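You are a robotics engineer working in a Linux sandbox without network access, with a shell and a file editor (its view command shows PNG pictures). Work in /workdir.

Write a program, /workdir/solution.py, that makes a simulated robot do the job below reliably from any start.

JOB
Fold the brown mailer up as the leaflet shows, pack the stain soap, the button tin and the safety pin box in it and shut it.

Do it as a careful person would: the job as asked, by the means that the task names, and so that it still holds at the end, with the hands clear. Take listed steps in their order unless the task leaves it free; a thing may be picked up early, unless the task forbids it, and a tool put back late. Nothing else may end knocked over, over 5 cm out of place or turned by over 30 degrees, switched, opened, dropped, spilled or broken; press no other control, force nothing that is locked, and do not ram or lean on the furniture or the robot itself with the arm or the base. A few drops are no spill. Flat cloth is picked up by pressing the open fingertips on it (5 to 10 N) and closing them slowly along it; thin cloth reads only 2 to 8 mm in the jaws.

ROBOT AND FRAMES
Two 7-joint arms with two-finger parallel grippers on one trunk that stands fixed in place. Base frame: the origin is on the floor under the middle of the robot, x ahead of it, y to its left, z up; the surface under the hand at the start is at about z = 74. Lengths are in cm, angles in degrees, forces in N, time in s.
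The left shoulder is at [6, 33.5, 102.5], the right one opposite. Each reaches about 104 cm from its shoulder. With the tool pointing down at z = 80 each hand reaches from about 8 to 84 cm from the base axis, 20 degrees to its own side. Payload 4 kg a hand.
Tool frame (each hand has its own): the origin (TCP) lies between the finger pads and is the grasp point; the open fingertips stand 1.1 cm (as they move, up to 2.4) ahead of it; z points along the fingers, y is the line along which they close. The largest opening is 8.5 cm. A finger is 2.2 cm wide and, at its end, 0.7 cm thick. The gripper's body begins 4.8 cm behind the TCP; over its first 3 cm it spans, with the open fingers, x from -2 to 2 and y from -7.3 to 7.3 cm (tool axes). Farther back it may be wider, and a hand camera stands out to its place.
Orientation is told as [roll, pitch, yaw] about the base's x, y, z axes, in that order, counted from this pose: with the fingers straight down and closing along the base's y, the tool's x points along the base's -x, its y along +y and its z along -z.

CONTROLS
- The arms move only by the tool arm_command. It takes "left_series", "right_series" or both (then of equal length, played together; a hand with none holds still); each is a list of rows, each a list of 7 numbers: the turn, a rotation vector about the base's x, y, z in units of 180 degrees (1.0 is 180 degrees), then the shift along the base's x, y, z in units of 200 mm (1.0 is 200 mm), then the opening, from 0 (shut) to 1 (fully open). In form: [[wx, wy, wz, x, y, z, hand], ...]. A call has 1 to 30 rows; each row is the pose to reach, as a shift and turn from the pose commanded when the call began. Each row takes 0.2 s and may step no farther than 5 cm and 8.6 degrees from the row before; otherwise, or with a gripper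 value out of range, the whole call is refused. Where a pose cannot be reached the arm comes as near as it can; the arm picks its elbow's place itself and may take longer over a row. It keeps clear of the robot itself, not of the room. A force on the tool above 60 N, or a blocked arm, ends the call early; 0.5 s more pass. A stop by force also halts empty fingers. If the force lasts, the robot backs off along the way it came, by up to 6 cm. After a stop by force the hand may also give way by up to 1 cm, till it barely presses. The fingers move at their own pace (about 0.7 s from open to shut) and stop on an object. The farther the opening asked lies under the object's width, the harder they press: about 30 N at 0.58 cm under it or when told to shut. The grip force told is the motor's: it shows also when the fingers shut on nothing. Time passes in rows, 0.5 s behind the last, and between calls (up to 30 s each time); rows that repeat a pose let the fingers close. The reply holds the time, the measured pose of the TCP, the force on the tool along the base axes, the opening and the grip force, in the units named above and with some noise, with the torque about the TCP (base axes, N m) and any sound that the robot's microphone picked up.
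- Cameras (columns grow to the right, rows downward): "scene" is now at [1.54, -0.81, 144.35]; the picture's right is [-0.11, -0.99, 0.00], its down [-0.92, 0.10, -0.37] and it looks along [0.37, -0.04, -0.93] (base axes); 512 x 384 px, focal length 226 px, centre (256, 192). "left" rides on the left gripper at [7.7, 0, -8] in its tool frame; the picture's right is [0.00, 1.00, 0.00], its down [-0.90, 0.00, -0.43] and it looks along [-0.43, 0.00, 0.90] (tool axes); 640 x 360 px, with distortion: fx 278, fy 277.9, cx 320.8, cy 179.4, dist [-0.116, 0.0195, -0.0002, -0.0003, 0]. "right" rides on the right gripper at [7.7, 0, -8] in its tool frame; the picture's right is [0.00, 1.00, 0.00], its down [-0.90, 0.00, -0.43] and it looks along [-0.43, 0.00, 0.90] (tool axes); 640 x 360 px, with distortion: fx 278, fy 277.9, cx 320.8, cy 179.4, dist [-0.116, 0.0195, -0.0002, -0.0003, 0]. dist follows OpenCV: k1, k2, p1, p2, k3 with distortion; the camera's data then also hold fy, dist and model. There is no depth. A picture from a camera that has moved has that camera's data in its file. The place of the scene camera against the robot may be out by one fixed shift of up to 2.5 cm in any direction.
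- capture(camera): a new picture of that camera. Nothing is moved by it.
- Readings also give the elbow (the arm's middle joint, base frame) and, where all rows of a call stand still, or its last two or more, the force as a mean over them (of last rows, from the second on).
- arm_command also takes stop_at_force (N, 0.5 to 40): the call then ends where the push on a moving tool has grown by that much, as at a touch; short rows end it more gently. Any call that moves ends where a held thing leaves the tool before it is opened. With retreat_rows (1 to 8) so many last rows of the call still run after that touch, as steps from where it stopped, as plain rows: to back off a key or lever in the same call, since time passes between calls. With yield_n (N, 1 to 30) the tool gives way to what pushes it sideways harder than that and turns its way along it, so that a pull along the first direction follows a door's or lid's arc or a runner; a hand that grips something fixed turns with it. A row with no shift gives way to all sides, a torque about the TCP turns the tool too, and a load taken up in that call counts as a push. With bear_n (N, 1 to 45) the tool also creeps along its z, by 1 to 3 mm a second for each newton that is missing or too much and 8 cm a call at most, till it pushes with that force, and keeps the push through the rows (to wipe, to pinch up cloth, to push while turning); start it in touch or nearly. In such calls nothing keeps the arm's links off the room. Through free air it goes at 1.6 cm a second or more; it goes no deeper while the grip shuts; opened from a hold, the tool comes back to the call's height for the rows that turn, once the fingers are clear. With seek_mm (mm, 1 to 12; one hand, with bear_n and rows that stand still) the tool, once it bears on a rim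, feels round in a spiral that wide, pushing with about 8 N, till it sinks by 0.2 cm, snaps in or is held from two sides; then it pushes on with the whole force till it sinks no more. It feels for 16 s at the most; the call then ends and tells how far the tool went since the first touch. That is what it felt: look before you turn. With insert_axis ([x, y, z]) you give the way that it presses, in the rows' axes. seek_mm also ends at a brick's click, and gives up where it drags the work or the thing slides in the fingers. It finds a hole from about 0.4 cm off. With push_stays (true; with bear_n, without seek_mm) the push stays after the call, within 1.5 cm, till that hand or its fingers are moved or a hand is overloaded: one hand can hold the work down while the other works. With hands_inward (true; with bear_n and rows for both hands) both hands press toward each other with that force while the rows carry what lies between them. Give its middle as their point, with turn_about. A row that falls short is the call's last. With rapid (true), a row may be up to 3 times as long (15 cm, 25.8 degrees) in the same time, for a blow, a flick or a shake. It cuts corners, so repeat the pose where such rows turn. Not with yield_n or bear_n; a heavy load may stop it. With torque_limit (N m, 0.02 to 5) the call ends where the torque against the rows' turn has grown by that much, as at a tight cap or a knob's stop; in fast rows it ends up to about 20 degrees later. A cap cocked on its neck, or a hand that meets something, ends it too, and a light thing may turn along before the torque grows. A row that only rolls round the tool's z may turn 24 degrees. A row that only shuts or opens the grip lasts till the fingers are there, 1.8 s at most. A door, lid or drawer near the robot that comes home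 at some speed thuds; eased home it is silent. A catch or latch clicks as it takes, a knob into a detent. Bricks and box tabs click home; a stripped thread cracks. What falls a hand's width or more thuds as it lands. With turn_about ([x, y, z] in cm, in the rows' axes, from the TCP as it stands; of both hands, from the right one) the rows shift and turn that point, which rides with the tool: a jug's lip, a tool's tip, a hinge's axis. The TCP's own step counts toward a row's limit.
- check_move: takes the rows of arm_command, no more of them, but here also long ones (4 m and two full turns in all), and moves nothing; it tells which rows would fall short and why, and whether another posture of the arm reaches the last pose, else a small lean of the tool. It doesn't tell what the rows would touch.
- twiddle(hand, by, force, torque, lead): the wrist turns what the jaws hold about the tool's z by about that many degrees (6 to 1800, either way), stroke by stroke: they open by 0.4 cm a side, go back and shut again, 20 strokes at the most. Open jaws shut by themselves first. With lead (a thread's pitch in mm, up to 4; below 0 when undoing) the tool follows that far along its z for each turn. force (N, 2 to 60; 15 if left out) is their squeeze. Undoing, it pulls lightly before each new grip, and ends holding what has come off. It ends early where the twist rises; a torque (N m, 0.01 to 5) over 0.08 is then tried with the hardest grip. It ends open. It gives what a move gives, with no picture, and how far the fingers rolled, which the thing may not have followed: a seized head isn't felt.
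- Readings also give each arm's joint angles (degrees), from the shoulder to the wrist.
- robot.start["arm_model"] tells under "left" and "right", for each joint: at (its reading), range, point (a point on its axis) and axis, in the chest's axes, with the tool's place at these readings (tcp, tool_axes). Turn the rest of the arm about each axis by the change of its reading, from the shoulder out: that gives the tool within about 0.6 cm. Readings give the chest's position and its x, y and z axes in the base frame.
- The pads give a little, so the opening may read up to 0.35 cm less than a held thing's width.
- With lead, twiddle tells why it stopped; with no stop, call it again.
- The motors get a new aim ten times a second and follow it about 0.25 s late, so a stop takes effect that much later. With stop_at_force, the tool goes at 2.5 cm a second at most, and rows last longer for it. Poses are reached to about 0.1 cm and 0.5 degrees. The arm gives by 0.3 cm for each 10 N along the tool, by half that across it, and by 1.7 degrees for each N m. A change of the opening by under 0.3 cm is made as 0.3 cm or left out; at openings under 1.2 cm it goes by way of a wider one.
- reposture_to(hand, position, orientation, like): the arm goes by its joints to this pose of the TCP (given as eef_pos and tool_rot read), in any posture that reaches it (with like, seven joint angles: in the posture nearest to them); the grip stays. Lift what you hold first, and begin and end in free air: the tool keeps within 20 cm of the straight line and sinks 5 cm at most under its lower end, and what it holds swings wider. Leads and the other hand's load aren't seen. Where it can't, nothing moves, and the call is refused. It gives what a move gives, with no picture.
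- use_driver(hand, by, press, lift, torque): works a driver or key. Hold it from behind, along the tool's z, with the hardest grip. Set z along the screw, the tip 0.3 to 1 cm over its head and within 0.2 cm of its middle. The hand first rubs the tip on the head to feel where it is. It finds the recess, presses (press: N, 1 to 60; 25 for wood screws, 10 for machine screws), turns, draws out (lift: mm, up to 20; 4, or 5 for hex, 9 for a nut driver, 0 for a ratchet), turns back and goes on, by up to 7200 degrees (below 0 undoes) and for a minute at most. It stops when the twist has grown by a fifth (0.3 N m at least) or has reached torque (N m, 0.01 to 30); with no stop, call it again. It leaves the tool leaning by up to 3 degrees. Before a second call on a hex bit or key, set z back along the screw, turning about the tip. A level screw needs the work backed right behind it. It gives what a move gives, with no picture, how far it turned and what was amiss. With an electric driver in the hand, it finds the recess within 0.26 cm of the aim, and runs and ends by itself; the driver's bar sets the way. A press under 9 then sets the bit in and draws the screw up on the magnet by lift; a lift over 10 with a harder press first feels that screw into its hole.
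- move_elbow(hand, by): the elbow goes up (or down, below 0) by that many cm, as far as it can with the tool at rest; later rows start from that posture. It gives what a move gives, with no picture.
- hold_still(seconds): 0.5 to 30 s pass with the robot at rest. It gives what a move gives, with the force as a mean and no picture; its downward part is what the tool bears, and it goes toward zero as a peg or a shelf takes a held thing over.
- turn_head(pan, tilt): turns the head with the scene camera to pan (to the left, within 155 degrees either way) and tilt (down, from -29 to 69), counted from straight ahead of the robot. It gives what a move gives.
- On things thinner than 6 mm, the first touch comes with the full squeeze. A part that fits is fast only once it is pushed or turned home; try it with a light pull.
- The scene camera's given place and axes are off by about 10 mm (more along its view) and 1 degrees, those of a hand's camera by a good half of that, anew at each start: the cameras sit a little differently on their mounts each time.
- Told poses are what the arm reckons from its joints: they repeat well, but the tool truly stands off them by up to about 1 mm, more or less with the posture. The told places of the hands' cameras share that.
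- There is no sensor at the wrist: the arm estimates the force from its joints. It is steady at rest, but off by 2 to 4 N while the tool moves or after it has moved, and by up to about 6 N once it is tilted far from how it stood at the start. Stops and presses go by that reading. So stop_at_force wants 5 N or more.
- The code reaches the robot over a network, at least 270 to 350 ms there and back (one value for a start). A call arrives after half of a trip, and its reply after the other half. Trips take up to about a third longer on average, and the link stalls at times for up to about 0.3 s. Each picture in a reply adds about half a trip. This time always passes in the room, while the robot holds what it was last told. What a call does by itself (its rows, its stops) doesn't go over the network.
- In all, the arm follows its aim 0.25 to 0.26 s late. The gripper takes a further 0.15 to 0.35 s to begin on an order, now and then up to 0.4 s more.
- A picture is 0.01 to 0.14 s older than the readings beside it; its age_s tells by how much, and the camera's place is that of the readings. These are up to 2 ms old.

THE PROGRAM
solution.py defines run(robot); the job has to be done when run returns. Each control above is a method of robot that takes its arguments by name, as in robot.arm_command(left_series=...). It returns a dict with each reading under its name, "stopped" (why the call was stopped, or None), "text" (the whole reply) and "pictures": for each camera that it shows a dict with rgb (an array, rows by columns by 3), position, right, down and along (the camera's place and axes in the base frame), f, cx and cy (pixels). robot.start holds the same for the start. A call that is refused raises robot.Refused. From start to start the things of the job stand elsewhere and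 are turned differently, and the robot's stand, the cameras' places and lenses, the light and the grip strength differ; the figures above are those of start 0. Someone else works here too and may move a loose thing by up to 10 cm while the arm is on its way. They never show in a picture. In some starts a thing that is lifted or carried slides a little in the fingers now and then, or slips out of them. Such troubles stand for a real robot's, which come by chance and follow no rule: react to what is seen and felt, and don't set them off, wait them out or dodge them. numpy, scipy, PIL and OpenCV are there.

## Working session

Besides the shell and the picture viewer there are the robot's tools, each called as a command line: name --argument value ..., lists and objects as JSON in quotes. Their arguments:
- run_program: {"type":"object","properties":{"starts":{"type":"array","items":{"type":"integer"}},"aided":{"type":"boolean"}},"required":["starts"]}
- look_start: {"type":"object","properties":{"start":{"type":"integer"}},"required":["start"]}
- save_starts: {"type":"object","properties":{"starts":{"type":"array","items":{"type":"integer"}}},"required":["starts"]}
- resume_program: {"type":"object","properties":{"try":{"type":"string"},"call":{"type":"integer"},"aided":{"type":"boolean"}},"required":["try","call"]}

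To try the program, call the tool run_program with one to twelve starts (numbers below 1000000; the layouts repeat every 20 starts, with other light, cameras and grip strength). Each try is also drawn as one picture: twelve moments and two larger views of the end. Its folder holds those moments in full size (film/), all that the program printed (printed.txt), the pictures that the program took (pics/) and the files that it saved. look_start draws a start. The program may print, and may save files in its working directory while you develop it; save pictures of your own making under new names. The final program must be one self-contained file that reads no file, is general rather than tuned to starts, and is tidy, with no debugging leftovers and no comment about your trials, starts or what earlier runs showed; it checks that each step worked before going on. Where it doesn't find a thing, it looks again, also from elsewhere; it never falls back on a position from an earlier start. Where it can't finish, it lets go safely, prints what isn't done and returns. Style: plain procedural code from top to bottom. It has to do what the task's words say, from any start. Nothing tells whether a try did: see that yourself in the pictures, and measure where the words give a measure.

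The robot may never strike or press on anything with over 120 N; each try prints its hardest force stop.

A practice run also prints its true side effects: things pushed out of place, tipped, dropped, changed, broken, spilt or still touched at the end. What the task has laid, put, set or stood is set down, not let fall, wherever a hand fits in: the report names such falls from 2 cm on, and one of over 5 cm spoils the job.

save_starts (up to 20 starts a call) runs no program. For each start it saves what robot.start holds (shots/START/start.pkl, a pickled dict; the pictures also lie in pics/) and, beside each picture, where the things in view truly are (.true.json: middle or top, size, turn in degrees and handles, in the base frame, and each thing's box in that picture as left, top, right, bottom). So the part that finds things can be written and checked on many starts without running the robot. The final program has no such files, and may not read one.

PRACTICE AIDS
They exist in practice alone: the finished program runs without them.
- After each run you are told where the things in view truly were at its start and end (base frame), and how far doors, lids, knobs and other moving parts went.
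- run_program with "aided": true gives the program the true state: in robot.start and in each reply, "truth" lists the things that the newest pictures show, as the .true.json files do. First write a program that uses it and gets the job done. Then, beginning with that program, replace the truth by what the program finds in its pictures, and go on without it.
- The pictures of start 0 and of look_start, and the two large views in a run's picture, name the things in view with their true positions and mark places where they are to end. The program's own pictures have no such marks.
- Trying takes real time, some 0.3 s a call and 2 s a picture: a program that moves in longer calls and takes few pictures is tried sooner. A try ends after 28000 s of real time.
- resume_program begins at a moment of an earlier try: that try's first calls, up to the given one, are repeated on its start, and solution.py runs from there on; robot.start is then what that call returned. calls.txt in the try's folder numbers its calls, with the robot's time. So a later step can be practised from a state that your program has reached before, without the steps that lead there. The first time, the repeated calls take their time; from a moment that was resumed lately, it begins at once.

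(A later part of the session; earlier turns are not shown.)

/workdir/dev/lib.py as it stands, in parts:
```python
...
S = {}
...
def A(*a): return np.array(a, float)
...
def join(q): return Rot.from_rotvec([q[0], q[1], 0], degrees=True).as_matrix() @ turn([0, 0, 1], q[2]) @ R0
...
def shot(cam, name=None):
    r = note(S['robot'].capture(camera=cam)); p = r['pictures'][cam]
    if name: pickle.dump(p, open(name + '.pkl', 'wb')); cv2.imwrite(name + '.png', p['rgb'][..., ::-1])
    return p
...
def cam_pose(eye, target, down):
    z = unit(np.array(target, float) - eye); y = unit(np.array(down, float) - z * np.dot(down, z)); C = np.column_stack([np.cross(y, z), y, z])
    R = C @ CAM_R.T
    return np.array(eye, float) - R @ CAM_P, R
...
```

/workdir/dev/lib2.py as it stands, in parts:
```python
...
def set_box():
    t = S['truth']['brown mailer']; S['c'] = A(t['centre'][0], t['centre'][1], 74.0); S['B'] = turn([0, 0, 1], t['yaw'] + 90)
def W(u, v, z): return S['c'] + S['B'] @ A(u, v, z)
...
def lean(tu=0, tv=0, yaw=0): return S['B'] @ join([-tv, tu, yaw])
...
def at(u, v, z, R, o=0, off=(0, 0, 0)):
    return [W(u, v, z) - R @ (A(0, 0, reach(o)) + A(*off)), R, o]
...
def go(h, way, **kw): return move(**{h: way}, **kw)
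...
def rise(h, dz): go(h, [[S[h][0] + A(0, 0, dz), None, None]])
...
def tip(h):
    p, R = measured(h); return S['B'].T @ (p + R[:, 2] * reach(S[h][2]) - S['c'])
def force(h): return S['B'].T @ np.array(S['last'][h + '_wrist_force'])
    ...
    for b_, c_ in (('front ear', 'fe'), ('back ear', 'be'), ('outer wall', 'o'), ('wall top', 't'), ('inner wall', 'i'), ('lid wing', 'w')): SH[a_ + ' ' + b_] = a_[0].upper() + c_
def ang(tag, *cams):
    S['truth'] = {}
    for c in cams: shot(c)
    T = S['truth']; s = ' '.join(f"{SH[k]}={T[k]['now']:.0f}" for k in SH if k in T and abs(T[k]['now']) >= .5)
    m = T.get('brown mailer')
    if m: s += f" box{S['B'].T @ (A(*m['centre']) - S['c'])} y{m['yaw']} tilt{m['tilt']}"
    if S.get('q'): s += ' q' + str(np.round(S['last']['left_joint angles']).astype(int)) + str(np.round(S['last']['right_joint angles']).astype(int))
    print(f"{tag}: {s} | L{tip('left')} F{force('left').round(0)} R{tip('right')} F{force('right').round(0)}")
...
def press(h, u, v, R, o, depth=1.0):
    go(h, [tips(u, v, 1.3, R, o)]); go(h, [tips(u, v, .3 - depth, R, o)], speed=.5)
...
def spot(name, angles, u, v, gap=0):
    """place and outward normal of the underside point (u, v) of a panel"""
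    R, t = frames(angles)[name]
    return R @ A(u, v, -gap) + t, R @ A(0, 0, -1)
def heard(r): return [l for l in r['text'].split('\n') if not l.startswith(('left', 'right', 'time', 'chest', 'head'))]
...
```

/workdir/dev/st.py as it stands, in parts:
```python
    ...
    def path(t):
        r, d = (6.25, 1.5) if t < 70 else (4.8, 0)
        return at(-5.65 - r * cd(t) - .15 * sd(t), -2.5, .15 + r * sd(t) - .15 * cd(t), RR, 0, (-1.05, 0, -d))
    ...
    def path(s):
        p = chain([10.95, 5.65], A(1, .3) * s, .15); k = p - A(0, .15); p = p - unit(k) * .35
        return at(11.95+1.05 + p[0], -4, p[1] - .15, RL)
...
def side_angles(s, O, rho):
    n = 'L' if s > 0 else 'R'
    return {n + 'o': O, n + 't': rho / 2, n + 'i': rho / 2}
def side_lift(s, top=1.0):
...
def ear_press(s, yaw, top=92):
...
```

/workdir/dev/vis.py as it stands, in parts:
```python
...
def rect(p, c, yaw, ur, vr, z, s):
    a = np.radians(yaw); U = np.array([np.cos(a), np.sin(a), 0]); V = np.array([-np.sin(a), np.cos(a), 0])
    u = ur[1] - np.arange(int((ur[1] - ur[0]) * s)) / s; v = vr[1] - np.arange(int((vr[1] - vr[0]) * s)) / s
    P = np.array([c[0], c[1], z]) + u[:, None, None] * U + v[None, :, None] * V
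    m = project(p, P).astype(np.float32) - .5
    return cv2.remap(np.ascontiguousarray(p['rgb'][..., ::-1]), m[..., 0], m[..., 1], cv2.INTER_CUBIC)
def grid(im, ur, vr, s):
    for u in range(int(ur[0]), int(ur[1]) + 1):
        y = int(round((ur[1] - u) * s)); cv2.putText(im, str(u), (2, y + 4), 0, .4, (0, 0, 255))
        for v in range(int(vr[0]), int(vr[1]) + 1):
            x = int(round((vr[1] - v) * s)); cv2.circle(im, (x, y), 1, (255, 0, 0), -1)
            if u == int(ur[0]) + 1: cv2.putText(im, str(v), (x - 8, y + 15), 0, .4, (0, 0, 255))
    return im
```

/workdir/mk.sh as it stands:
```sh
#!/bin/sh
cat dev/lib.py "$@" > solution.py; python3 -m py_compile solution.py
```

resume_program --try "025_start15" --call 173 --aided true

```text
start 15: the program ran to its end; ended at 362 s after 37 calls; force stops 0; side effects: kit box left front ear is still touched; kit box left back ear is still touched; kit box right inner is still touched; kit box left dust is still touched; kit box right side is still touched; picture: runs/027_start15/film.png
truly, at the start (base frame, cm): brown mailer middle [37.6, 12.8, 74.1], turned -92.0 degrees; stain soap middle [50.4, -28.5, 75.7], turned -97.0 degrees; brown mailer inside top [38.0, 12.8, 74.3], turned -92.0 degrees; button tin middle [41.5, -26.8, 75.7], turned -101.0 degrees; safety pin box middle [58.7, -30.2, 75.7], turned -106.0 degrees; brown mailer back wall middle [46.4, 12.6, 74.1], turned to -0.0 degrees (shut 90.0, open 0.0); brown mailer right back ear middle [46.0, 1.1, 74.1], turned to 0.0 degrees (shut 90.0, open 0.0); brown mailer right outer wall middle [37.3, 0.3, 74.1], turned to -0.0 degrees (shut 90.0, open 0.0); brown mailer lid middle [55.1, 12.4, 74.1], turned to -0.0 degrees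 (shut 90.0, open 0.0); brown mailer right lid wing middle [54.8, 1.8, 74.1], turned to 0.0 degrees (shut 90.0, open 0.0); goods board middle [50.4, -28.5, 74.4], turned -101.0 degrees; brown mailer right wall top middle [37.2, -3.2, 74.1], turned to 0.0 degrees (shut 90.0, open 0.0); brown mailer right inner wall middle [37.1, -6.6, 74.1], turned to 0.0 degrees (shut 90.0, open 0.0); brown mailer left back ear middle [46.6, 24.1, 74.1], turned to 0.0 degrees (shut 90.0, open 0.0); brown mailer front wall middle [28.8, 13.1, 74.1], turned to 0.0 degrees (shut 90.0, open 0.0); brown mailer right front ear middle [28.6, 1.6, 74.1], turned to -0.0 degrees (shut 90.0, open 0.0)
truly, at the end (base frame, cm): brown mailer middle [43.5, 13.3, 74.4], turned -88.0 degrees; stain soap middle [50.4, -28.5, 75.7], turned -97.0 degrees; brown mailer inside top [43.9, 13.3, 74.5], turned -88.0 degrees; button tin middle [41.5, -26.8, 75.7], turned -101.0 degrees; safety pin box middle [58.7, -30.2, 75.7], turned -106.0 degrees; brown mailer right inner wall middle [43.8, 5.6, 78.3], turned to 104.7 degrees (shut 90.0, open 0.0); brown mailer right outer wall middle [43.8, 4.0, 77.8], turned to 89.4 degrees (shut 90.0, open 0.0); brown mailer right wall top middle [43.8, 4.3, 81.1], turned to 56.6 degrees (shut 90.0, open 0.0); brown mailer right front ear middle [40.7, 4.2, 77.6], turned to 89.5 degrees (shut 90.0, open 0.0); brown mailer left front ear middle [40.1, 22.6, 77.1], turned to 80.4 degrees (shut 90.0, open 0.0); brown mailer left back ear middle [46.3, 23.0, 77.1], turned to 76.3 degrees (shut 90.0, open 0.0); brown mailer left outer wall middle [43.1, 25.7, 74.2], turned to 1.8 degrees (shut 90.0, open 0.0); brown mailer left lid wing middle [49.5, 24.3, 85.9], turned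 to -1.6 degrees (shut 90.0, open 0.0); brown mailer left wall top middle [43.0, 29.2, 74.2], turned to -0.1 degrees (shut 90.0, open 0.0); brown mailer right lid wing middle [50.1, 3.2, 86.4], turned to 0.0 degrees (shut 90.0, open 0.0); brown mailer back wall middle [49.1, 13.5, 77.5], turned to 91.4 degrees (shut 90.0, open 0.0)
truly, parts that move: brown mailer back wall turns from 90 (shut) to 0 (open) degrees: -0 at the start, -0 to 91.4 on the way, 91.4 at the end; brown mailer right back ear turns from 90 (shut) to 0 (open) degrees: 0 at the start, 0 to 0 on the way, 0 at the end; brown mailer right outer wall turns from 90 (shut) to 0 (open) degrees: -0 at the start, -0 to 90.4 on the way, 89.4 at the end; brown mailer lid turns from 90 (shut) to 0 (open) degrees: -0 at the start, -0 to -0 on the way, -0 at the end; brown mailer right lid wing turns from 90 (shut) to 0 (open) degrees: 0 at the start, 0 to 0 on the way, 0 at the end; brown mailer right wall top turns from 90 (shut) to 0 (open) degrees: 0 at the start, 0 to 67.8 on the way, 56.6 at the end; brown mailer right inner wall turns from 90 (shut) to 0 (open) degrees: 0 at the start, 0 to 116.5 on the way, 104.7 at the end; brown mailer left back ear turns from 90 (shut) to 0 (open) degrees: 0 at the start, 0 to 76.3 on the way, 76.3 at the end
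sq w1.65 f2.0 []: F=91 B=91 Lfe=79 Lbe=75 Lo=1 Lw=-2 Rfe=90 Ro=90 Rt=61 Ri=110 box[0.3 0.2 0.2] y-88.0 tilt0 | L[0.05 9.79 4.95] F[ 0. -1. 10.] R[ 1.89 -8.47  2.5 ] F[ 0. -1. -1.]
1.0 w1.12 f1.3 []: B=91 Lfe=79 Lbe=75 Lo=1 Lw=-2 Rfe=90 Ro=90 Rt=62 Ri=116 box[0.3 0.2 0.2] y-88.0 tilt0 | L[0.04 9.79 4.95] F[ 1. -1.  9.] R[ 1.9  -8.79  2.49] F[-1.  2. -1.]
z2.2 w1.09 f1.5 []: B=91 Lfe=79 Lbe=75 Lo=1 Lw=-2 Rfe=90 Ro=90 Rt=63 Ri=116 box[0.3 0.2 0.1] y-88.0 tilt0 | L[0.04 9.77 4.95] F[ 0. -2.  9.] R[ 1.96 -8.8   2.1 ] F[1. 1. 1.]
z1.8 w1.09 f1.2 []: B=91 Lfe=79 Lbe=75 Lo=1 Lw=-2 Rfe=90 Ro=90 Rt=63 Ri=116 box[0.3 0.2 0.1] y-88.0 tilt0 | L[0.04 9.77 4.95] F[ 1. -2.  9.] R[ 1.91 -8.81  1.66] F[ 0. -0.  1.]
z1.5 w1.09 f1.2 []: F=91 B=91 Lfe=79 Lbe=75 Lo=1 Lw=-2 Rfe=90 Ro=90 Rt=63 Ri=116 box[0.3 0.2 0.1] y-88.0 tilt0 | L[0.04 9.77 4.95] F[ 0. -2.  9.] R[ 1.92 -8.83  1.37] F[ 2. -1. -1.]
z1.2 w1.09 f0.6 []: F=91 B=91 Lfe=79 Lbe=75 Lo=1 Lw=-2 Rfe=90 Ro=90 Rt=63 Ri=116 box[0.3 0.2 0.1] y-88.0 tilt0 | L[0.03 9.77 4.95] F[ 0. -2.  9.] R[ 1.89 -8.81  1.16] F[ 0. -1.  2.]
z0.9 w1.09 f1.8 []: F=91 B=91 Lfe=79 Lbe=75 Lo=1 Lw=-2 Rfe=90 Ro=90 Rt=66 Ri=113 box[0.3 0.2 0.1] y-88.0 tilt0 | L[0.03 9.77 4.95] F[ 1. -2.  9.] R[ 1.89 -8.79  1.11] F[-0. -2.  7.]
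z0.6 w1.12 f1.9 []: F=91 B=91 Lfe=79 Lbe=75 Lo=1 Lw=-2 Rfe=90 Ro=90 Rt=66 Ri=112 box[0.3 0.2 0.1] y-88.0 tilt0 | L[0.03 9.77 4.94] F[ 1. -2.  9.] R[ 1.89 -8.77  1.11] F[-2. -4. 12.]
z0.3 w1.12 f2.7 []: F=91 B=91 Lfe=79 Lbe=75 Lo=1 Lw=-2 Rfe=90 Ro=90 Rt=67 Ri=111 box[0.3 0.2 0.1] y-88.0 tilt0 | L[0.02 9.78 4.94] F[ 1. -1.  9.] R[ 1.89 -8.76  1.08] F[-2. -5. 16.]
shut w1.06 f33.6 []: F=91 B=91 Lfe=79 Lbe=75 Lo=1 Lw=-2 Rfe=90 Ro=90 Rt=68 Ri=112 box[0.3 0.2 0.1] y-88.0 tilt0 | L[0.01 9.78 4.94] F[ 0. -2.  9.] R[ 1.89 -8.81  1.05] F[-1. -6. 20.]
open w2.57 f0.3 []: F=91 B=91 Lfe=79 Lbe=75 Lo=0 Lw=-2 Rfe=90 Ro=90 Rt=64 Ri=107 box[0.3 0.2 0.1] y-88.0 tilt0 | L[0.03 9.78 4.94] F[ 0. -2.  9.] R[ 1.84 -8.78  1.2 ] F[ 3. -0.  2.]
up w2.57 f0.7 []: B=91 Lfe=80 Lbe=76 Lo=2 Lw=-2 Rfe=90 Ro=89 Rt=57 Ri=105 box[0.3 0.2 0.4] y-88.0 tilt1 | L[0.02 9.79 4.91] F[ 0. -1.  9.] R[ 1.87 -8.07  2.8 ] F[ 2. -0. -2.]
```

```bash
cd /workdir && python3 - <<'E'
import json
T=json.load(open('shots/15/pics/000_scene.true.json'))
T=T if isinstance(T,list) else T.get('things',T)
for t in T:
    if 'right' in t['name'] or t['name']=='brown mailer': print({k:v for k,v in t.items() if k not in('box',)})
E
cat dev/vis.py; ls runs/00[2-6]*/ | head -60
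```

```text
{'name': 'brown mailer', 'centre': [37.6, 12.8, 74.1], 'size': [18.6, 11.3, 0.3], 'yaw': -92.0, 'tilt': 0, 'foot_top_z': [74.0, 74.3]}
{'name': 'brown mailer right back ear', 'centre': [46.0, 1.1, 74.1], 'handles': [[45.5, -0.8, 74.1]], 'moves': 'turns', 'axis': [-1.0, 0.03, 0.0], 'pivot': [46.2, 3.6, 74.1], 'now': 0.0, 'shut_open': [90.0, 0.0]}
{'name': 'brown mailer right outer wall', 'centre': [37.3, 0.3, 74.1], 'moves': 'turns', 'axis': [-1.0, 0.03, 0.0], 'pivot': [37.4, 3.5, 74.1], 'now': -0.0, 'shut_open': [90.0, 0.0]}
{'name': 'brown mailer right lid wing', 'centre': [54.8, 1.8, 74.1], 'handles': [[55.9, -0.5, 74.1]], 'moves': 'turns', 'axis': [-1.0, 0.03, 0.0], 'pivot': [54.7, 4.2, 74.1], 'now': 0.0, 'shut_open': [90.0, 0.0]}
{'name': 'brown mailer right wall top', 'centre': [37.2, -3.2, 74.1], 'moves': 'turns', 'axis': [-1.0, 0.03, 0.0], 'pivot': [37.2, -2.8, 74.1], 'now': 0.0, 'shut_open': [90.0, 0.0]}
{'name': 'brown mailer right inner wall', 'centre': [37.1, -6.6, 74.1], 'handles': [[37.0, -8.9, 74.1]], 'moves': 'turns', 'axis': [-1.0, 0.03, 0.0], 'pivot': [37.2, -3.5, 74.1], 'now': 0.0, 'shut_open': [90.0, 0.0]}
{'name': 'brown mailer right front ear', 'centre': [28.6, 1.6, 74.1], 'handles': [[29.0, -0.4, 74.1]], 'moves': 'turns', 'axis': [-1.0, 0.03, 0.0], 'pivot': [28.5, 4.1, 74.1], 'now': -0.0, 'shut_open': [90.0, 0.0]}
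import numpy as np, cv2, pickle
def project(p, P):
    P = np.asarray(P, float); d = P - p['position']
    z = d @ p['along']; x = d @ p['right'] / z; y = d @ p['down'] / z
    if 'dist' in p:
        k1, k2, p1, p2, k3 = p['dist']; r2 = x * x + y * y; k = 1 + r2 * (k1 + r2 * (k2 + r2 * k3))
        x, y = x * k + 2 * p1 * x * y + p2 * (r2 + 2 * x * x), y * k + p1 * (r2 + 2 * y * y) + 2 * p2 * x * y
    return np.stack([p['cx'] + p['f'] * x, p['cy'] + p.get('fy', p['f']) * y], -1)
def rect(p, c, yaw, ur, vr, z, s):
    a = np.radians(yaw); U = np.array([np.cos(a), np.sin(a), 0]); V = np.array([-np.sin(a), np.cos(a), 0])
    u = ur[1] - np.arange(int((ur[1] - ur[0]) * s)) / s; v = vr[1] - np.arange(int((vr[1] - vr[0]) * s)) / s
    P = np.array([c[0], c[1], z]) + u[:, None, None] * U + v[None, :, None] * V
    m = project(p, P).astype(np.float32) - .5
    return cv2.remap(np.ascontiguousarray(p['rgb'][..., ::-1]), m[..., 0], m[..., 1], cv2.INTER_CUBIC)
def grid(im, ur, vr, s):
    for u in range(int(ur[0]), int(ur[1]) + 1):
        y = int(round((ur[1] - u) * s)); cv2.putText(im, str(u), (2, y + 4), 0, .4, (0, 0, 255))
        for v in range(int(vr[0]), int(vr[1]) + 1):
            x = int(round((vr[1] - v) * s)); cv2.circle(im, (x, y), 1, (255, 0, 0), -1)
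            if u == int(ur[0]) + 1: cv2.putText(im, str(v), (x - 8, y + 15), 0, .4, (0, 0, 255))
    return im
runs/002_start0/:
blank1.pkl
blank1.png
blank2.pkl
blank2.png
blank3.pkl
blank3.png
calls.txt
film
film.png
leaf1.pkl
leaf1.png
pics
printed.txt
solution.py

runs/003_start15/:
calls.txt
film
film.png
g_front_closed.pkl
g_front_closed.png
g_front_half.pkl
g_front_half.png
g_front_open.pkl
g_front_open.png
g_side_closed.pkl
g_side_closed.png
pics
printed.txt
solution.py

runs/004_start15/:
calls.txt
film
film.png
pics
printed.txt
solution.py

runs/005_start15/:
calls.txt
film
film.png
pics
printed.txt
solution.py

runs/006_start15/:
calls.txt
film
film.png
pics
printed.txt
solution.py
```

```bash
cd /workdir && python3 - <<'E'
import json,glob,numpy as np,collections
D=collections.defaultdict(list)
for s in range(20):
    T={}
    for f in glob.glob(f'shots/{s}/pics/*.true.json'):
        J=json.load(open(f)); J=J if isinstance(J,list) else J['things']
        for t in J: T[t['name'].replace('brown mailer ','')]=t
    m=T['brown mailer']
    if 'left inner wall' not in T or 'right inner wall' not in T: continue
    V=np.array(T['left inner wall']['centre'][:2])-T['right inner wall']['centre'][:2]; V/=np.linalg.norm(V); U=np.array([V[1],-V[0]])
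    for k,t in T.items():
        if 'pivot' in t:
            for key in ('pivot','centre'):
                d=np.array(t[key][:2])-m['centre'][:2]; D[(k.replace('left ','').replace('right ',''),key)].append((d@U,abs(d@V)))
for k,v in sorted(D.items()): print(k,len(v),np.mean(v,0).round(3))
import pickle,cv2,sys
sys.path.insert(0,'dev'); from vis import *
J=json.load(open('shots/0/pics/000_scene.true.json')); J=J if isinstance(J,list) else J['things']
m=[t for t in J if t['name']=='brown mailer'][0]
ims=[]
for n in (1,2,3):
    p=pickle.load(open(f'runs/002_start0/blank{n}.pkl','rb'))
    ims.append(np.vstack([grid(rect(p,m['centre'],m['yaw']+90,(-7,7),vr,74.3,32),(-7,7),vr,32) for vr in ((6,24),(-24,-6))]))
cv2.imwrite('v/m.png',np.hstack(ims))
E
```

```text
('back ear', 'centre') 2 [ 8.627 11.492]
('back ear', 'pivot') 2 [8.918 9.005]
('front ear', 'centre') 1 [-8.735 11.465]
('front ear', 'pivot') 1 [-8.891  8.946]
('inner wall', 'centre') 2 [-0.043 19.424]
('inner wall', 'pivot') 2 [ 0.    16.311]
('lid wing', 'centre') 1 [17.461 10.563]
('lid wing', 'pivot') 1 [17.272  8.244]
('outer wall', 'centre') 2 [-0.043 12.478]
('outer wall', 'pivot') 2 [0.025 9.322]
('wall top', 'centre') 2 [ 0.025 15.994]
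('wall top', 'pivot') 2 [-0.018 15.66 ]
```

View /workdir/v/m.png

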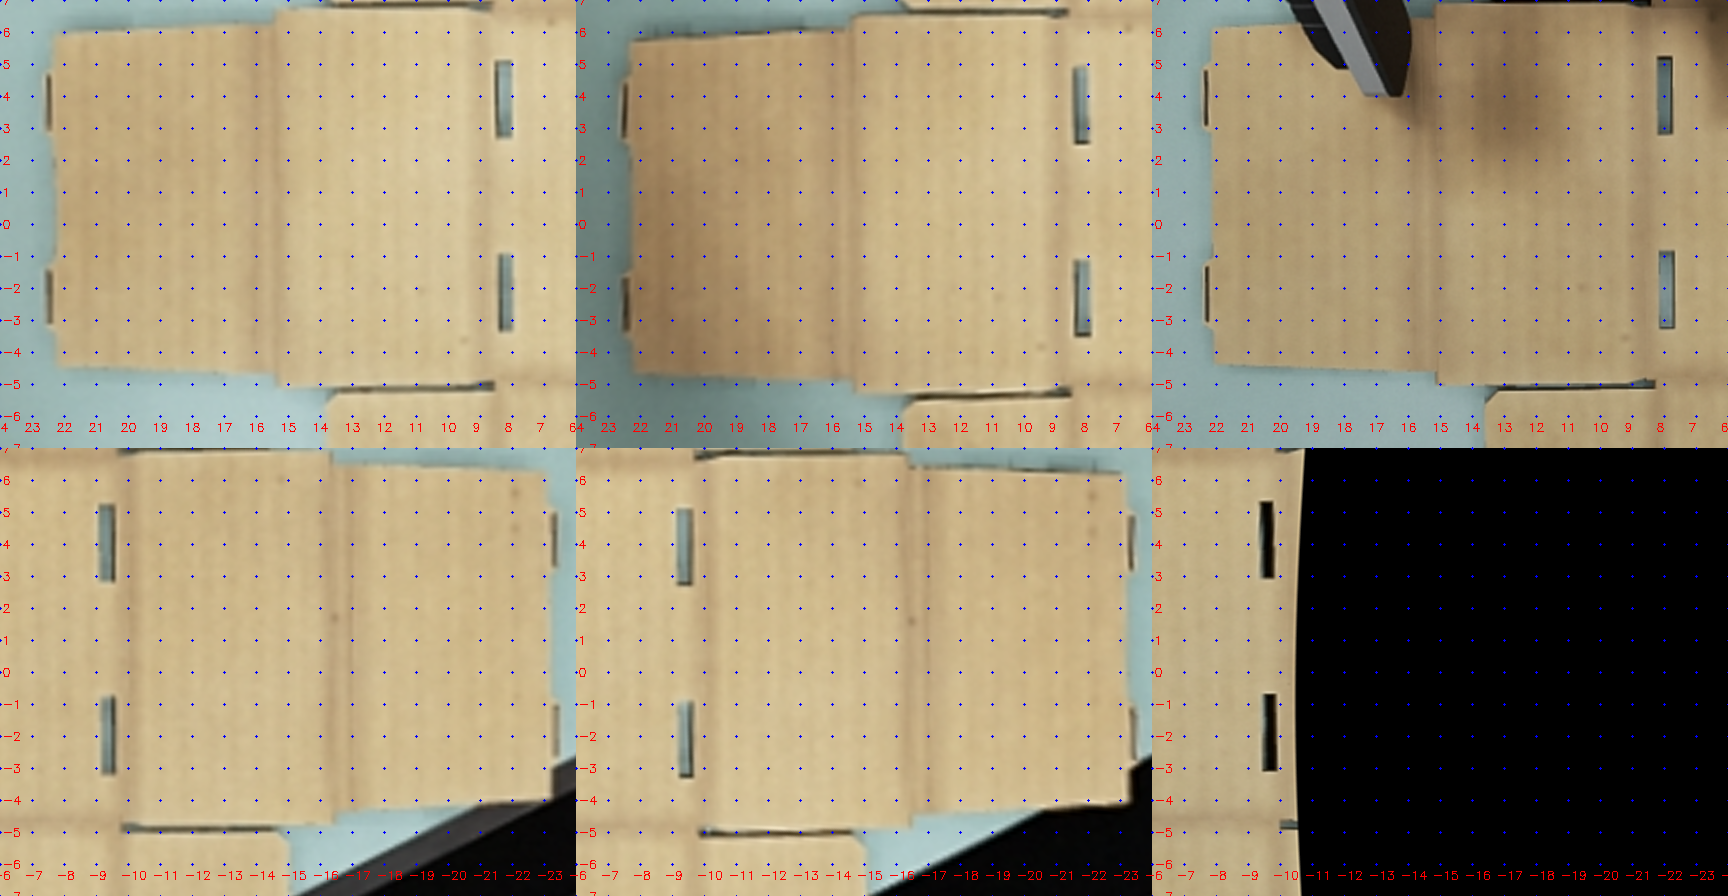

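```bash
cd /workdir && cat > dev/e12.py <<'E'
def main(robot):
    shot('scene'); set_box(); h = 'right'
    def g(z, w, p=33, u=1.4): return at(u, -9.45 + max(w, .9) / 2, z, lean(-p, 0, 0), w / 8.5)
    def st(tag, h, r):
        S['truth'] = {}; shot('scene'); shot(h); T = S['truth']
        print(tag, r[h + '_gripper_width'], r[h + '_gripper_force'], heard(r), [T['right ' + k]['now'] for k in ('outer wall', 'wall top', 'inner wall')], tip(h), force(h), T['brown mailer']['yaw'])
    st('sq', h, go(h, [g(2.4, 2.2, 0, 0), g(2.6, 2.2)] + [g(2.6, 2.2)] * 2, speed=.5, spin=4))
    st('1.0', h, go(h, [g(2.2, .75)] * 6))
    for z in (1.5, 1.0, .5, 0, -.5, -1):
        r = go(h, [g(z, .75)] * 2, speed=.2); st(f'z{z}', h, r)
        if force(h)[2] > 38: break
    st('shut', h, go(h, [[None, None, 0]] * 5))
    st('open', h, go(h, [[None, None, .3]] * 5))
    st('up', h, go(h, [g(3, 2.5)] * 2))
E
./mk.sh dev/lib2.py dev/st.py dev/e12.py
```

```text
(no output)
```

resume_program --try "025_start15" --call 173 --aided true

```text
start 15: the program ran to its end; ended at 361 s after 34 calls; force stops 0; side effects: kit box left front ear is still touched; kit box left back ear is still touched; kit box right inner is still touched; kit box lid is still touched; kit box right side is still touched; picture: runs/028_start15/film.png
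truly, at the start (base frame, cm): brown mailer middle [37.6, 12.8, 74.1], turned -92.0 degrees; stain soap middle [50.4, -28.5, 75.7], turned -97.0 degrees; brown mailer inside top [38.0, 12.8, 74.3], turned -92.0 degrees; button tin middle [41.5, -26.8, 75.7], turned -101.0 degrees; safety pin box middle [58.7, -30.2, 75.7], turned -106.0 degrees; brown mailer back wall middle [46.4, 12.6, 74.1], turned to -0.0 degrees (shut 90.0, open 0.0); brown mailer right back ear middle [46.0, 1.1, 74.1], turned to 0.0 degrees (shut 90.0, open 0.0); brown mailer right outer wall middle [37.3, 0.3, 74.1], turned to -0.0 degrees (shut 90.0, open 0.0); brown mailer lid middle [55.1, 12.4, 74.1], turned to -0.0 degrees (shut 90.0, open 0.0); brown mailer right lid wing middle [54.8, 1.8, 74.1], turned to 0.0 degrees (shut 90.0, open 0.0); goods board middle [50.4, -28.5, 74.4], turned -101.0 degrees; brown mailer right wall top middle [37.2, -3.2, 74.1], turned to 0.0 degrees (shut 90.0, open 0.0); brown mailer right inner wall middle [37.1, -6.6, 74.1], turned to 0.0 degrees (shut 90.0, open 0.0); brown mailer left back ear middle [46.6, 24.1, 74.1], turned to 0.0 degrees (shut 90.0, open 0.0); brown mailer front wall middle [28.8, 13.1, 74.1], turned to 0.0 degrees (shut 90.0, open 0.0); brown mailer right front ear middle [28.6, 1.6, 74.1], turned to -0.0 degrees (shut 90.0, open 0.0)
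truly, at the end (base frame, cm): brown mailer middle [43.3, 13.2, 74.5], turned -89.0 degrees; stain soap middle [50.4, -28.5, 75.7], turned -97.0 degrees; brown mailer inside top [43.7, 13.3, 74.6], turned -89.0 degrees; button tin middle [41.5, -26.8, 75.7], turned -101.0 degrees; safety pin box middle [58.7, -30.2, 75.7], turned -106.0 degrees; brown mailer right inner wall middle [43.5, 5.5, 78.5], turned to 104.3 degrees (shut 90.0, open 0.0); brown mailer right outer wall middle [43.5, 4.0, 78.0], turned to 88.9 degrees (shut 90.0, open 0.0); brown mailer right wall top middle [43.5, 4.3, 81.3], turned to 57.8 degrees (shut 90.0, open 0.0); brown mailer right front ear middle [40.4, 4.3, 77.8], turned to 89.5 degrees (shut 90.0, open 0.0); brown mailer left front ear middle [40.1, 22.7, 77.1], turned to 81.3 degrees (shut 90.0, open 0.0); brown mailer left back ear middle [46.3, 23.0, 77.1], turned to 76.8 degrees (shut 90.0, open 0.0); brown mailer left outer wall middle [43.1, 25.7, 74.1], turned to 2.2 degrees (shut 90.0, open 0.0); brown mailer left lid wing middle [49.5, 24.3, 85.9], turned to -1.4 degrees (shut 90.0, open 0.0); brown mailer left wall top middle [43.1, 29.2, 74.2], turned to -0.0 degrees (shut 90.0, open 0.0); brown mailer front wall middle [37.8, 13.3, 77.6], turned to 91.4 degrees (shut 90.0, open 0.0); brown mailer back wall middle [48.9, 13.5, 77.7], turned to 91.4 degrees (shut 90.0, open 0.0)
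truly, parts that move: brown mailer back wall turns from 90 (shut) to 0 (open) degrees: -0 at the start, -0 to 91.4 on the way, 91.4 at the end; brown mailer right back ear turns from 90 (shut) to 0 (open) degrees: 0 at the start, 0 to 0 on the way, 0 at the end; brown mailer right outer wall turns from 90 (shut) to 0 (open) degrees: -0 at the start, -0 to 90.4 on the way, 88.9 at the end; brown mailer lid turns from 90 (shut) to 0 (open) degrees: -0 at the start, -0 to -0 on the way, -0 at the end; brown mailer right lid wing turns from 90 (shut) to 0 (open) degrees: 0 at the start, 0 to 0 on the way, 0 at the end; brown mailer right wall top turns from 90 (shut) to 0 (open) degrees: 0 at the start, 0 to 69.6 on the way, 57.8 at the end; brown mailer right inner wall turns from 90 (shut) to 0 (open) degrees: 0 at the start, 0 to 116.7 on the way, 104.3 at the end; brown mailer left back ear turns from 90 (shut) to 0 (open) degrees: 0 at the start, 0 to 76.8 on the way, 76.8 at the end
sq 2.28 2.2 [] [90.4, 58.8, 105.0] [ 1.33 -8.23  2.52] [-0.9 -3.3 -0.1] -89.0
1.0 0.96 18.4 [] [90.3, 63.1, 116.7] [ 1.24 -8.9   2.03] [-0.5 -2.  -0.4] -89.0
z1.5 0.96 18.2 [] [90.3, 63.1, 116.7] [ 1.24 -8.9   2.02] [-3.4 -5.4 13.4] -89.0
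z1.0 0.96 18.8 [] [90.3, 63.3, 116.4] [ 1.25 -8.88  2.  ] [-5.1 -6.8 20.2] -89.0
z0.5 0.96 19.1 [] [90.3, 64.6, 115.2] [ 1.35 -8.86  1.65] [-3.9 -6.1 22.3] -89.0
SHORT right 1.5 1.1 [53.8, 46.5, -11.5, 110.8, 84.6, 37.8, 42.6] []
z0 0.99 18.8 [] [90.3, 65.9, 114.0] [ 1.39 -8.86  1.48] [-3.7 -7.9 28.6] -89.0
SHORT right 1.9 0.9 [53.7, 46.5, -11.5, 110.8, 84.6, 37.7, 42.7] []
z-0.5 0.99 19.5 [] [90.1, 67.5, 112.4] [ 1.42 -8.86  1.41] [-5.2 -9.3 36.3] -89.0
SHORT right 2.3 0.8 [53.5, 46.5, -11.6, 110.7, 84.5, 37.4, 42.7] []
z-1 0.99 19.2 [] [90.0, 69.0, 111.0] [ 1.42 -8.85  1.35] [ -7.3 -11.6  46.3] -89.0
SHORT right 2.3 0.6 [53.3, 46.5, -11.7, 110.6, 84.2, 37.3, 43.2] []
shut 0.99 19.3 [] [90.0, 69.6, 110.5] [ 1.44 -8.84  1.32] [ -6.7 -11.8  46.3] -89.0
SHORT right 2.4 0.5 [52.5, 46.1, -12.2, 110.7, 83.3, 36.7, 45.2] []
open 2.57 0.4 [] [90.0, 65.6, 106.1] [ 1.27 -8.87  1.42] [ 2.4 -2.3  2.1] -89.0
up 2.61 0.6 [] [88.9, 57.8, 104.3] [ 1.22 -8.09  2.82] [ 1.7 -0.6 -2.8] -89.0
```

```bash
cd /workdir && cat > dev/e13.py <<'E'
def main(robot):
    shot('scene'); set_box()
    def look(h, eye, target, down, name):
        p, R = cam_pose(W(*eye), W(*target), S['B'] @ A(*down))
        go(h, [[p + A(0, 0, 8), R, 1], [p, R, 1]]); shot(h, name); print(name, tip(h)); rise(h, 10)
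    go('right', [at(0, -25, 20, lean(0, 0, 0))])
    go('left', [at(0, 22, 16, lean(0, 0, 200), 1)])
    R = lean(0, 0, 180)
    go('left', [at(-5, 22.6, 2, R, 1), at(-5, 22.6, .6, R, 1)]); shot('left', 'a')
    R = lean(0, 0, 270)
    go('left', [at(0, 17, 2, R, 0), at(0, 17, .6, R, 0)]); shot('left', 'b')
    go('left', [at(0, 17, 16, R, 0), at(0, 30, 20, lean(0, 0, 180), 0)])
    R = lean(0, 0, 0)
    go('right', [at(0, -1, 14, R, 0), at(1, -1, 2, R, 0)]); shot('right', 'c')
    go('right', [at(3, -1, 1, lean(-20, 0, 0), 0)]); shot('right', 'd')
E
./mk.sh dev/lib2.py dev/st.py dev/e13.py
```

```text
(no output)
```

resume_program --try "025_start15" --call 186 --aided true

```text
start 15: the program ran to its end; ended at 360 s after 12 calls; force stops 0; side effects: none; picture: runs/029_start15/film.png
truly, at the start (base frame, cm): brown mailer middle [37.6, 12.8, 74.1], turned -92.0 degrees; stain soap middle [50.4, -28.5, 75.7], turned -97.0 degrees; brown mailer inside top [38.0, 12.8, 74.3], turned -92.0 degrees; button tin middle [41.5, -26.8, 75.7], turned -101.0 degrees; safety pin box middle [58.7, -30.2, 75.7], turned -106.0 degrees; brown mailer back wall middle [46.4, 12.6, 74.1], turned to -0.0 degrees (shut 90.0, open 0.0); brown mailer right back ear middle [46.0, 1.1, 74.1], turned to 0.0 degrees (shut 90.0, open 0.0); brown mailer right outer wall middle [37.3, 0.3, 74.1], turned to -0.0 degrees (shut 90.0, open 0.0); brown mailer lid middle [55.1, 12.4, 74.1], turned to -0.0 degrees (shut 90.0, open 0.0); brown mailer right lid wing middle [54.8, 1.8, 74.1], turned to 0.0 degrees (shut 90.0, open 0.0); goods board middle [50.4, -28.5, 74.4], turned -101.0 degrees; brown mailer right wall top middle [37.2, -3.2, 74.1], turned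 to 0.0 degrees (shut 90.0, open 0.0); brown mailer right inner wall middle [37.1, -6.6, 74.1], turned to 0.0 degrees (shut 90.0, open 0.0); brown mailer left back ear middle [46.6, 24.1, 74.1], turned to 0.0 degrees (shut 90.0, open 0.0); brown mailer front wall middle [28.8, 13.1, 74.1], turned to 0.0 degrees (shut 90.0, open 0.0); brown mailer right front ear middle [28.6, 1.6, 74.1], turned to -0.0 degrees (shut 90.0, open 0.0)
truly, at the end (base frame, cm): brown mailer middle [43.3, 12.7, 74.1], turned -90.0 degrees; stain soap middle [50.4, -28.5, 75.7], turned -97.0 degrees; brown mailer inside top [43.7, 12.7, 74.3], turned -90.0 degrees; button tin middle [41.5, -26.8, 75.7], turned -101.0 degrees; safety pin box middle [58.7, -30.2, 75.7], turned -106.0 degrees; brown mailer back wall middle [50.3, 12.7, 77.0], turned to 66.0 degrees (shut 90.0, open 0.0); brown mailer right back ear middle [47.9, 3.2, 77.9], turned to 77.5 degrees (shut 90.0, open 0.0); brown mailer front wall middle [36.9, 12.8, 77.2], turned to 74.3 degrees (shut 90.0, open 0.0); brown mailer right inner wall middle [43.3, 2.8, 81.0], turned to 69.0 degrees (shut 90.0, open 0.0); brown mailer right outer wall middle [43.3, 1.6, 76.7], turned to 55.0 degrees (shut 90.0, open 0.0); brown mailer right front ear middle [39.2, 3.2, 77.7], turned to 76.5 degrees (shut 90.0, open 0.0); brown mailer left back ear middle [48.1, 22.5, 77.9], turned to 71.9 degrees (shut 90.0, open 0.0); brown mailer lid middle [54.2, 12.7, 84.7], turned to -5.2 degrees (shut 90.0, open 0.0); brown mailer right wall top middle [43.2, -0.2, 79.7], turned to 37.1 degrees (shut 90.0, open 0.0); brown mailer left front ear middle [39.3, 22.3, 77.7], turned to 76.9 degrees (shut 90.0, open 0.0); brown mailer left outer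 wall middle [43.4, 25.2, 74.3], turned to 2.7 degrees (shut 90.0, open 0.0)
truly, parts that move: brown mailer back wall turns from 90 (shut) to 0 (open) degrees: -0 at the start, -0 to 91.4 on the way, 66 at the end; brown mailer right back ear turns from 90 (shut) to 0 (open) degrees: 0 at the start, 0 to 77.7 on the way, 77.5 at the end; brown mailer right outer wall turns from 90 (shut) to 0 (open) degrees: -0 at the start, -0 to 90.4 on the way, 55 at the end; brown mailer lid turns from 90 (shut) to 0 (open) degrees: -0 at the start, -5.6 to -0 on the way, -5.2 at the end; brown mailer right lid wing turns from 90 (shut) to 0 (open) degrees: 0 at the start, 0 to 0 on the way, 0 at the end; brown mailer right wall top turns from 90 (shut) to 0 (open) degrees: 0 at the start, 0 to 65 on the way, 37.1 at the end; brown mailer right inner wall turns from 90 (shut) to 0 (open) degrees: 0 at the start, 0 to 118.7 on the way, 69 at the end; brown mailer left back ear turns from 90 (shut) to 0 (open) degrees: 0 at the start, 0 to 75.2 on the way, 71.9 at the end
```

```bash
cd /workdir && python3 - <<'E'
import cv2,numpy as np
ims=[cv2.resize(cv2.imread(f'runs/029_start15/{n}.png')[::-1,::-1],None,fx=1.5,fy=1.5,interpolation=cv2.INTER_CUBIC) for n in 'abcd']
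cv2.imwrite('v/m.png',np.vstack([np.hstack(ims[:2]),np.hstack(ims[2:])]))
E
```

```text
(no output)
```

View /workdir/v/m.png

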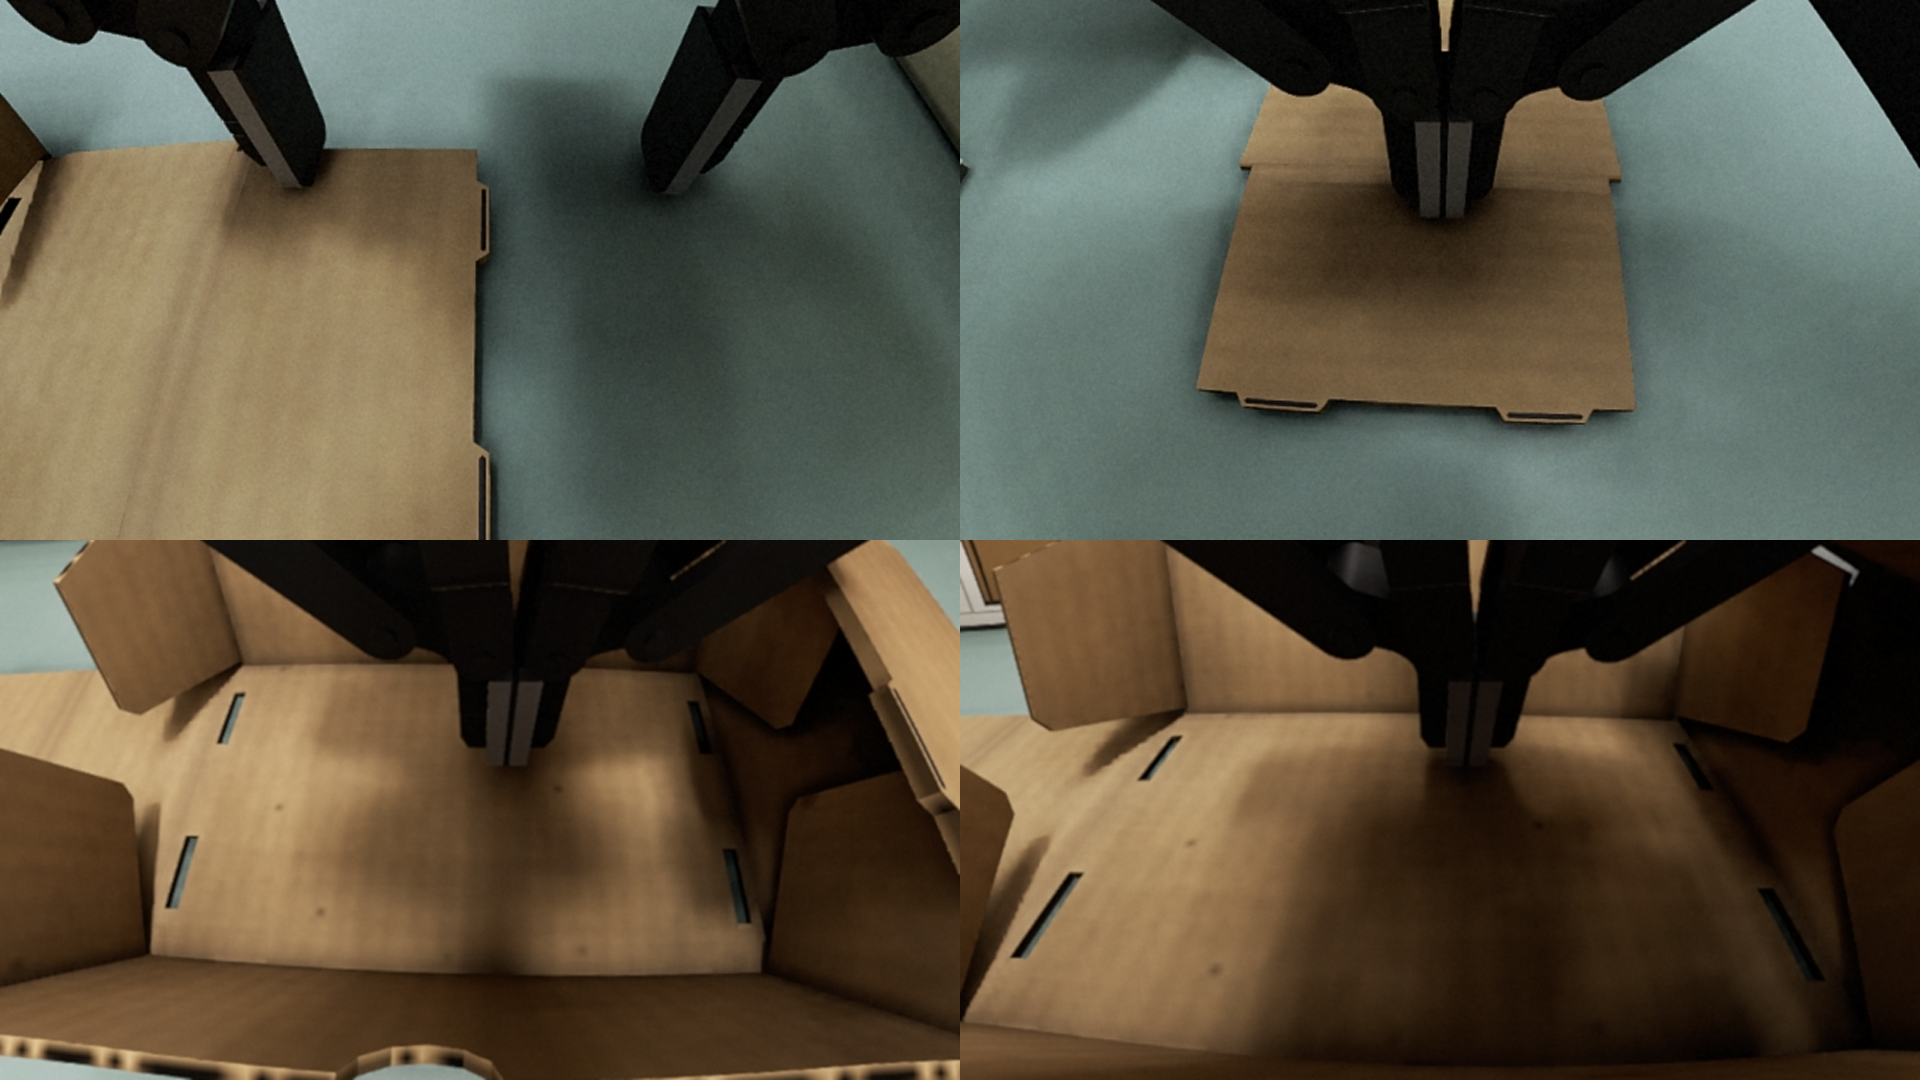

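```bash
cd /workdir
cat > dev/e14.py <<'E'
def main(robot):
    set_box(); s = -1; h = 'right'; n = 'R'; U = 0; yaw = 0
    RL = lean(-3, 10, 270)
    go('left', [at(-2.5, 5, 14, lean(0, 0, 200), .25), at(-.5, 6, 14, RL, .25)]); press('left', -.5, 5.5, RL, .25)
    S['quiet'] = 1; side_lift(-1)
    def inner(P, l, w, side):
        R = S['B'] @ join([-s * l, 0, yaw]); y = R[:, 1] * np.sign(R[:, 1] @ S['B'] @ A(0, s, 0)); o = w / 8.5
        p, _, _ = at(*P, R, o); return [p + y * (w / 2 + side), R, o]
    def one(O, rho, d, l, w, side): return inner(spot(n + 'i', side_angles(s, O, rho), U, s * (16.3 + d))[0], l, w, side)
    def two(O, rho, d, r):
        a = side_angles(s, O, rho); I = spot(n + 'i', a, U, s * (16.3 + d))[0]; Q = spot(n + 'o', a, U, s * (9.3 + r))[0]; k = Q - I
        return inner(I, np.degrees(np.arctan2(-k[2], s * k[1])), np.linalg.norm(k), 0)
    def st(tag, r):
        S['truth'] = {}; shot('scene'); shot(h); T = S['truth']
        print(tag, r[h + '_gripper_width'], r[h + '_gripper_force'], heard(r), [T[k]['now'] if k in T else None for k in ('right outer wall', 'right wall top', 'right inner wall', 'right front ear', 'right back ear', 'front wall', 'back wall')], tip(h), force(h).round(0))
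    go(h, [inner(A(U, s * 25, 8), 48, 0, .65), inner(A(U, s * 23, 1.4), 48, 0, .65), inner(A(U, s * 20.3, 1.4), 48, 0, .65)])
    go(h, [inner(A(U, s * 18.9, 3.8), 48, 0, .65), one(22, 46, 3.5, 48, 0, .65), one(35, 60, 3.7, 45, 2, .65)], speed=1)
    go(h, [one(50, 80, 4, 35, 5, .65), one(50, 80, 4, 35, 5, .65)], speed=1)
    st('65', go(h, [one(58, 90, 4.1, 32, 6.5, .3), one(65, 100, 4.3, 30, 7, 0)], speed=1))
    st('back', go(h, [one(58, 90, 4.1, 32, 6.5, .3), one(45, 55, 4, 35, 6.5, .65)], speed=1))
    go('left', [at(-.5, 6, 14, RL, .25), at(0, 9, 16, lean(0, 0, 270), .8)])
    shot('scene'); set_box(); ear_press(1, 270, 88); S['quiet'] = 0
    st('65', go(h, [one(58, 90, 4.1, 32, 6.5, .3), one(65, 100, 4.3, 30, 7, 0)], speed=1))
    for k in ((75, 108, 4.5, 3.4), (86, 115, 4.5, 3), (90, 140, 4.5, 2.2), (90, 160, 4.5, 2)):
        g = two(*k); st(k, go(h, [g, g, g], speed=1))
    def g(z, w): return at(0, -9.45 + max(w, .9) / 2, z, lean(0, 0, 0), w / 8.5)
    for w in (2, 1.6, 1.25, .85): st(w, go(h, [g(2, w)] * 5))
    st('shut', go(h, [g(2, 0)] * 5))
    st('open', go(h, [g(2, 2.5)] * 5))
E
sed -i "s/^def ang(tag, \*cams):/def ang(tag, *cams):\n    if S.get('quiet'): return/" dev/lib2.py
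./mk.sh dev/lib2.py dev/st.py dev/e14.py
```

```text
(no output)
```

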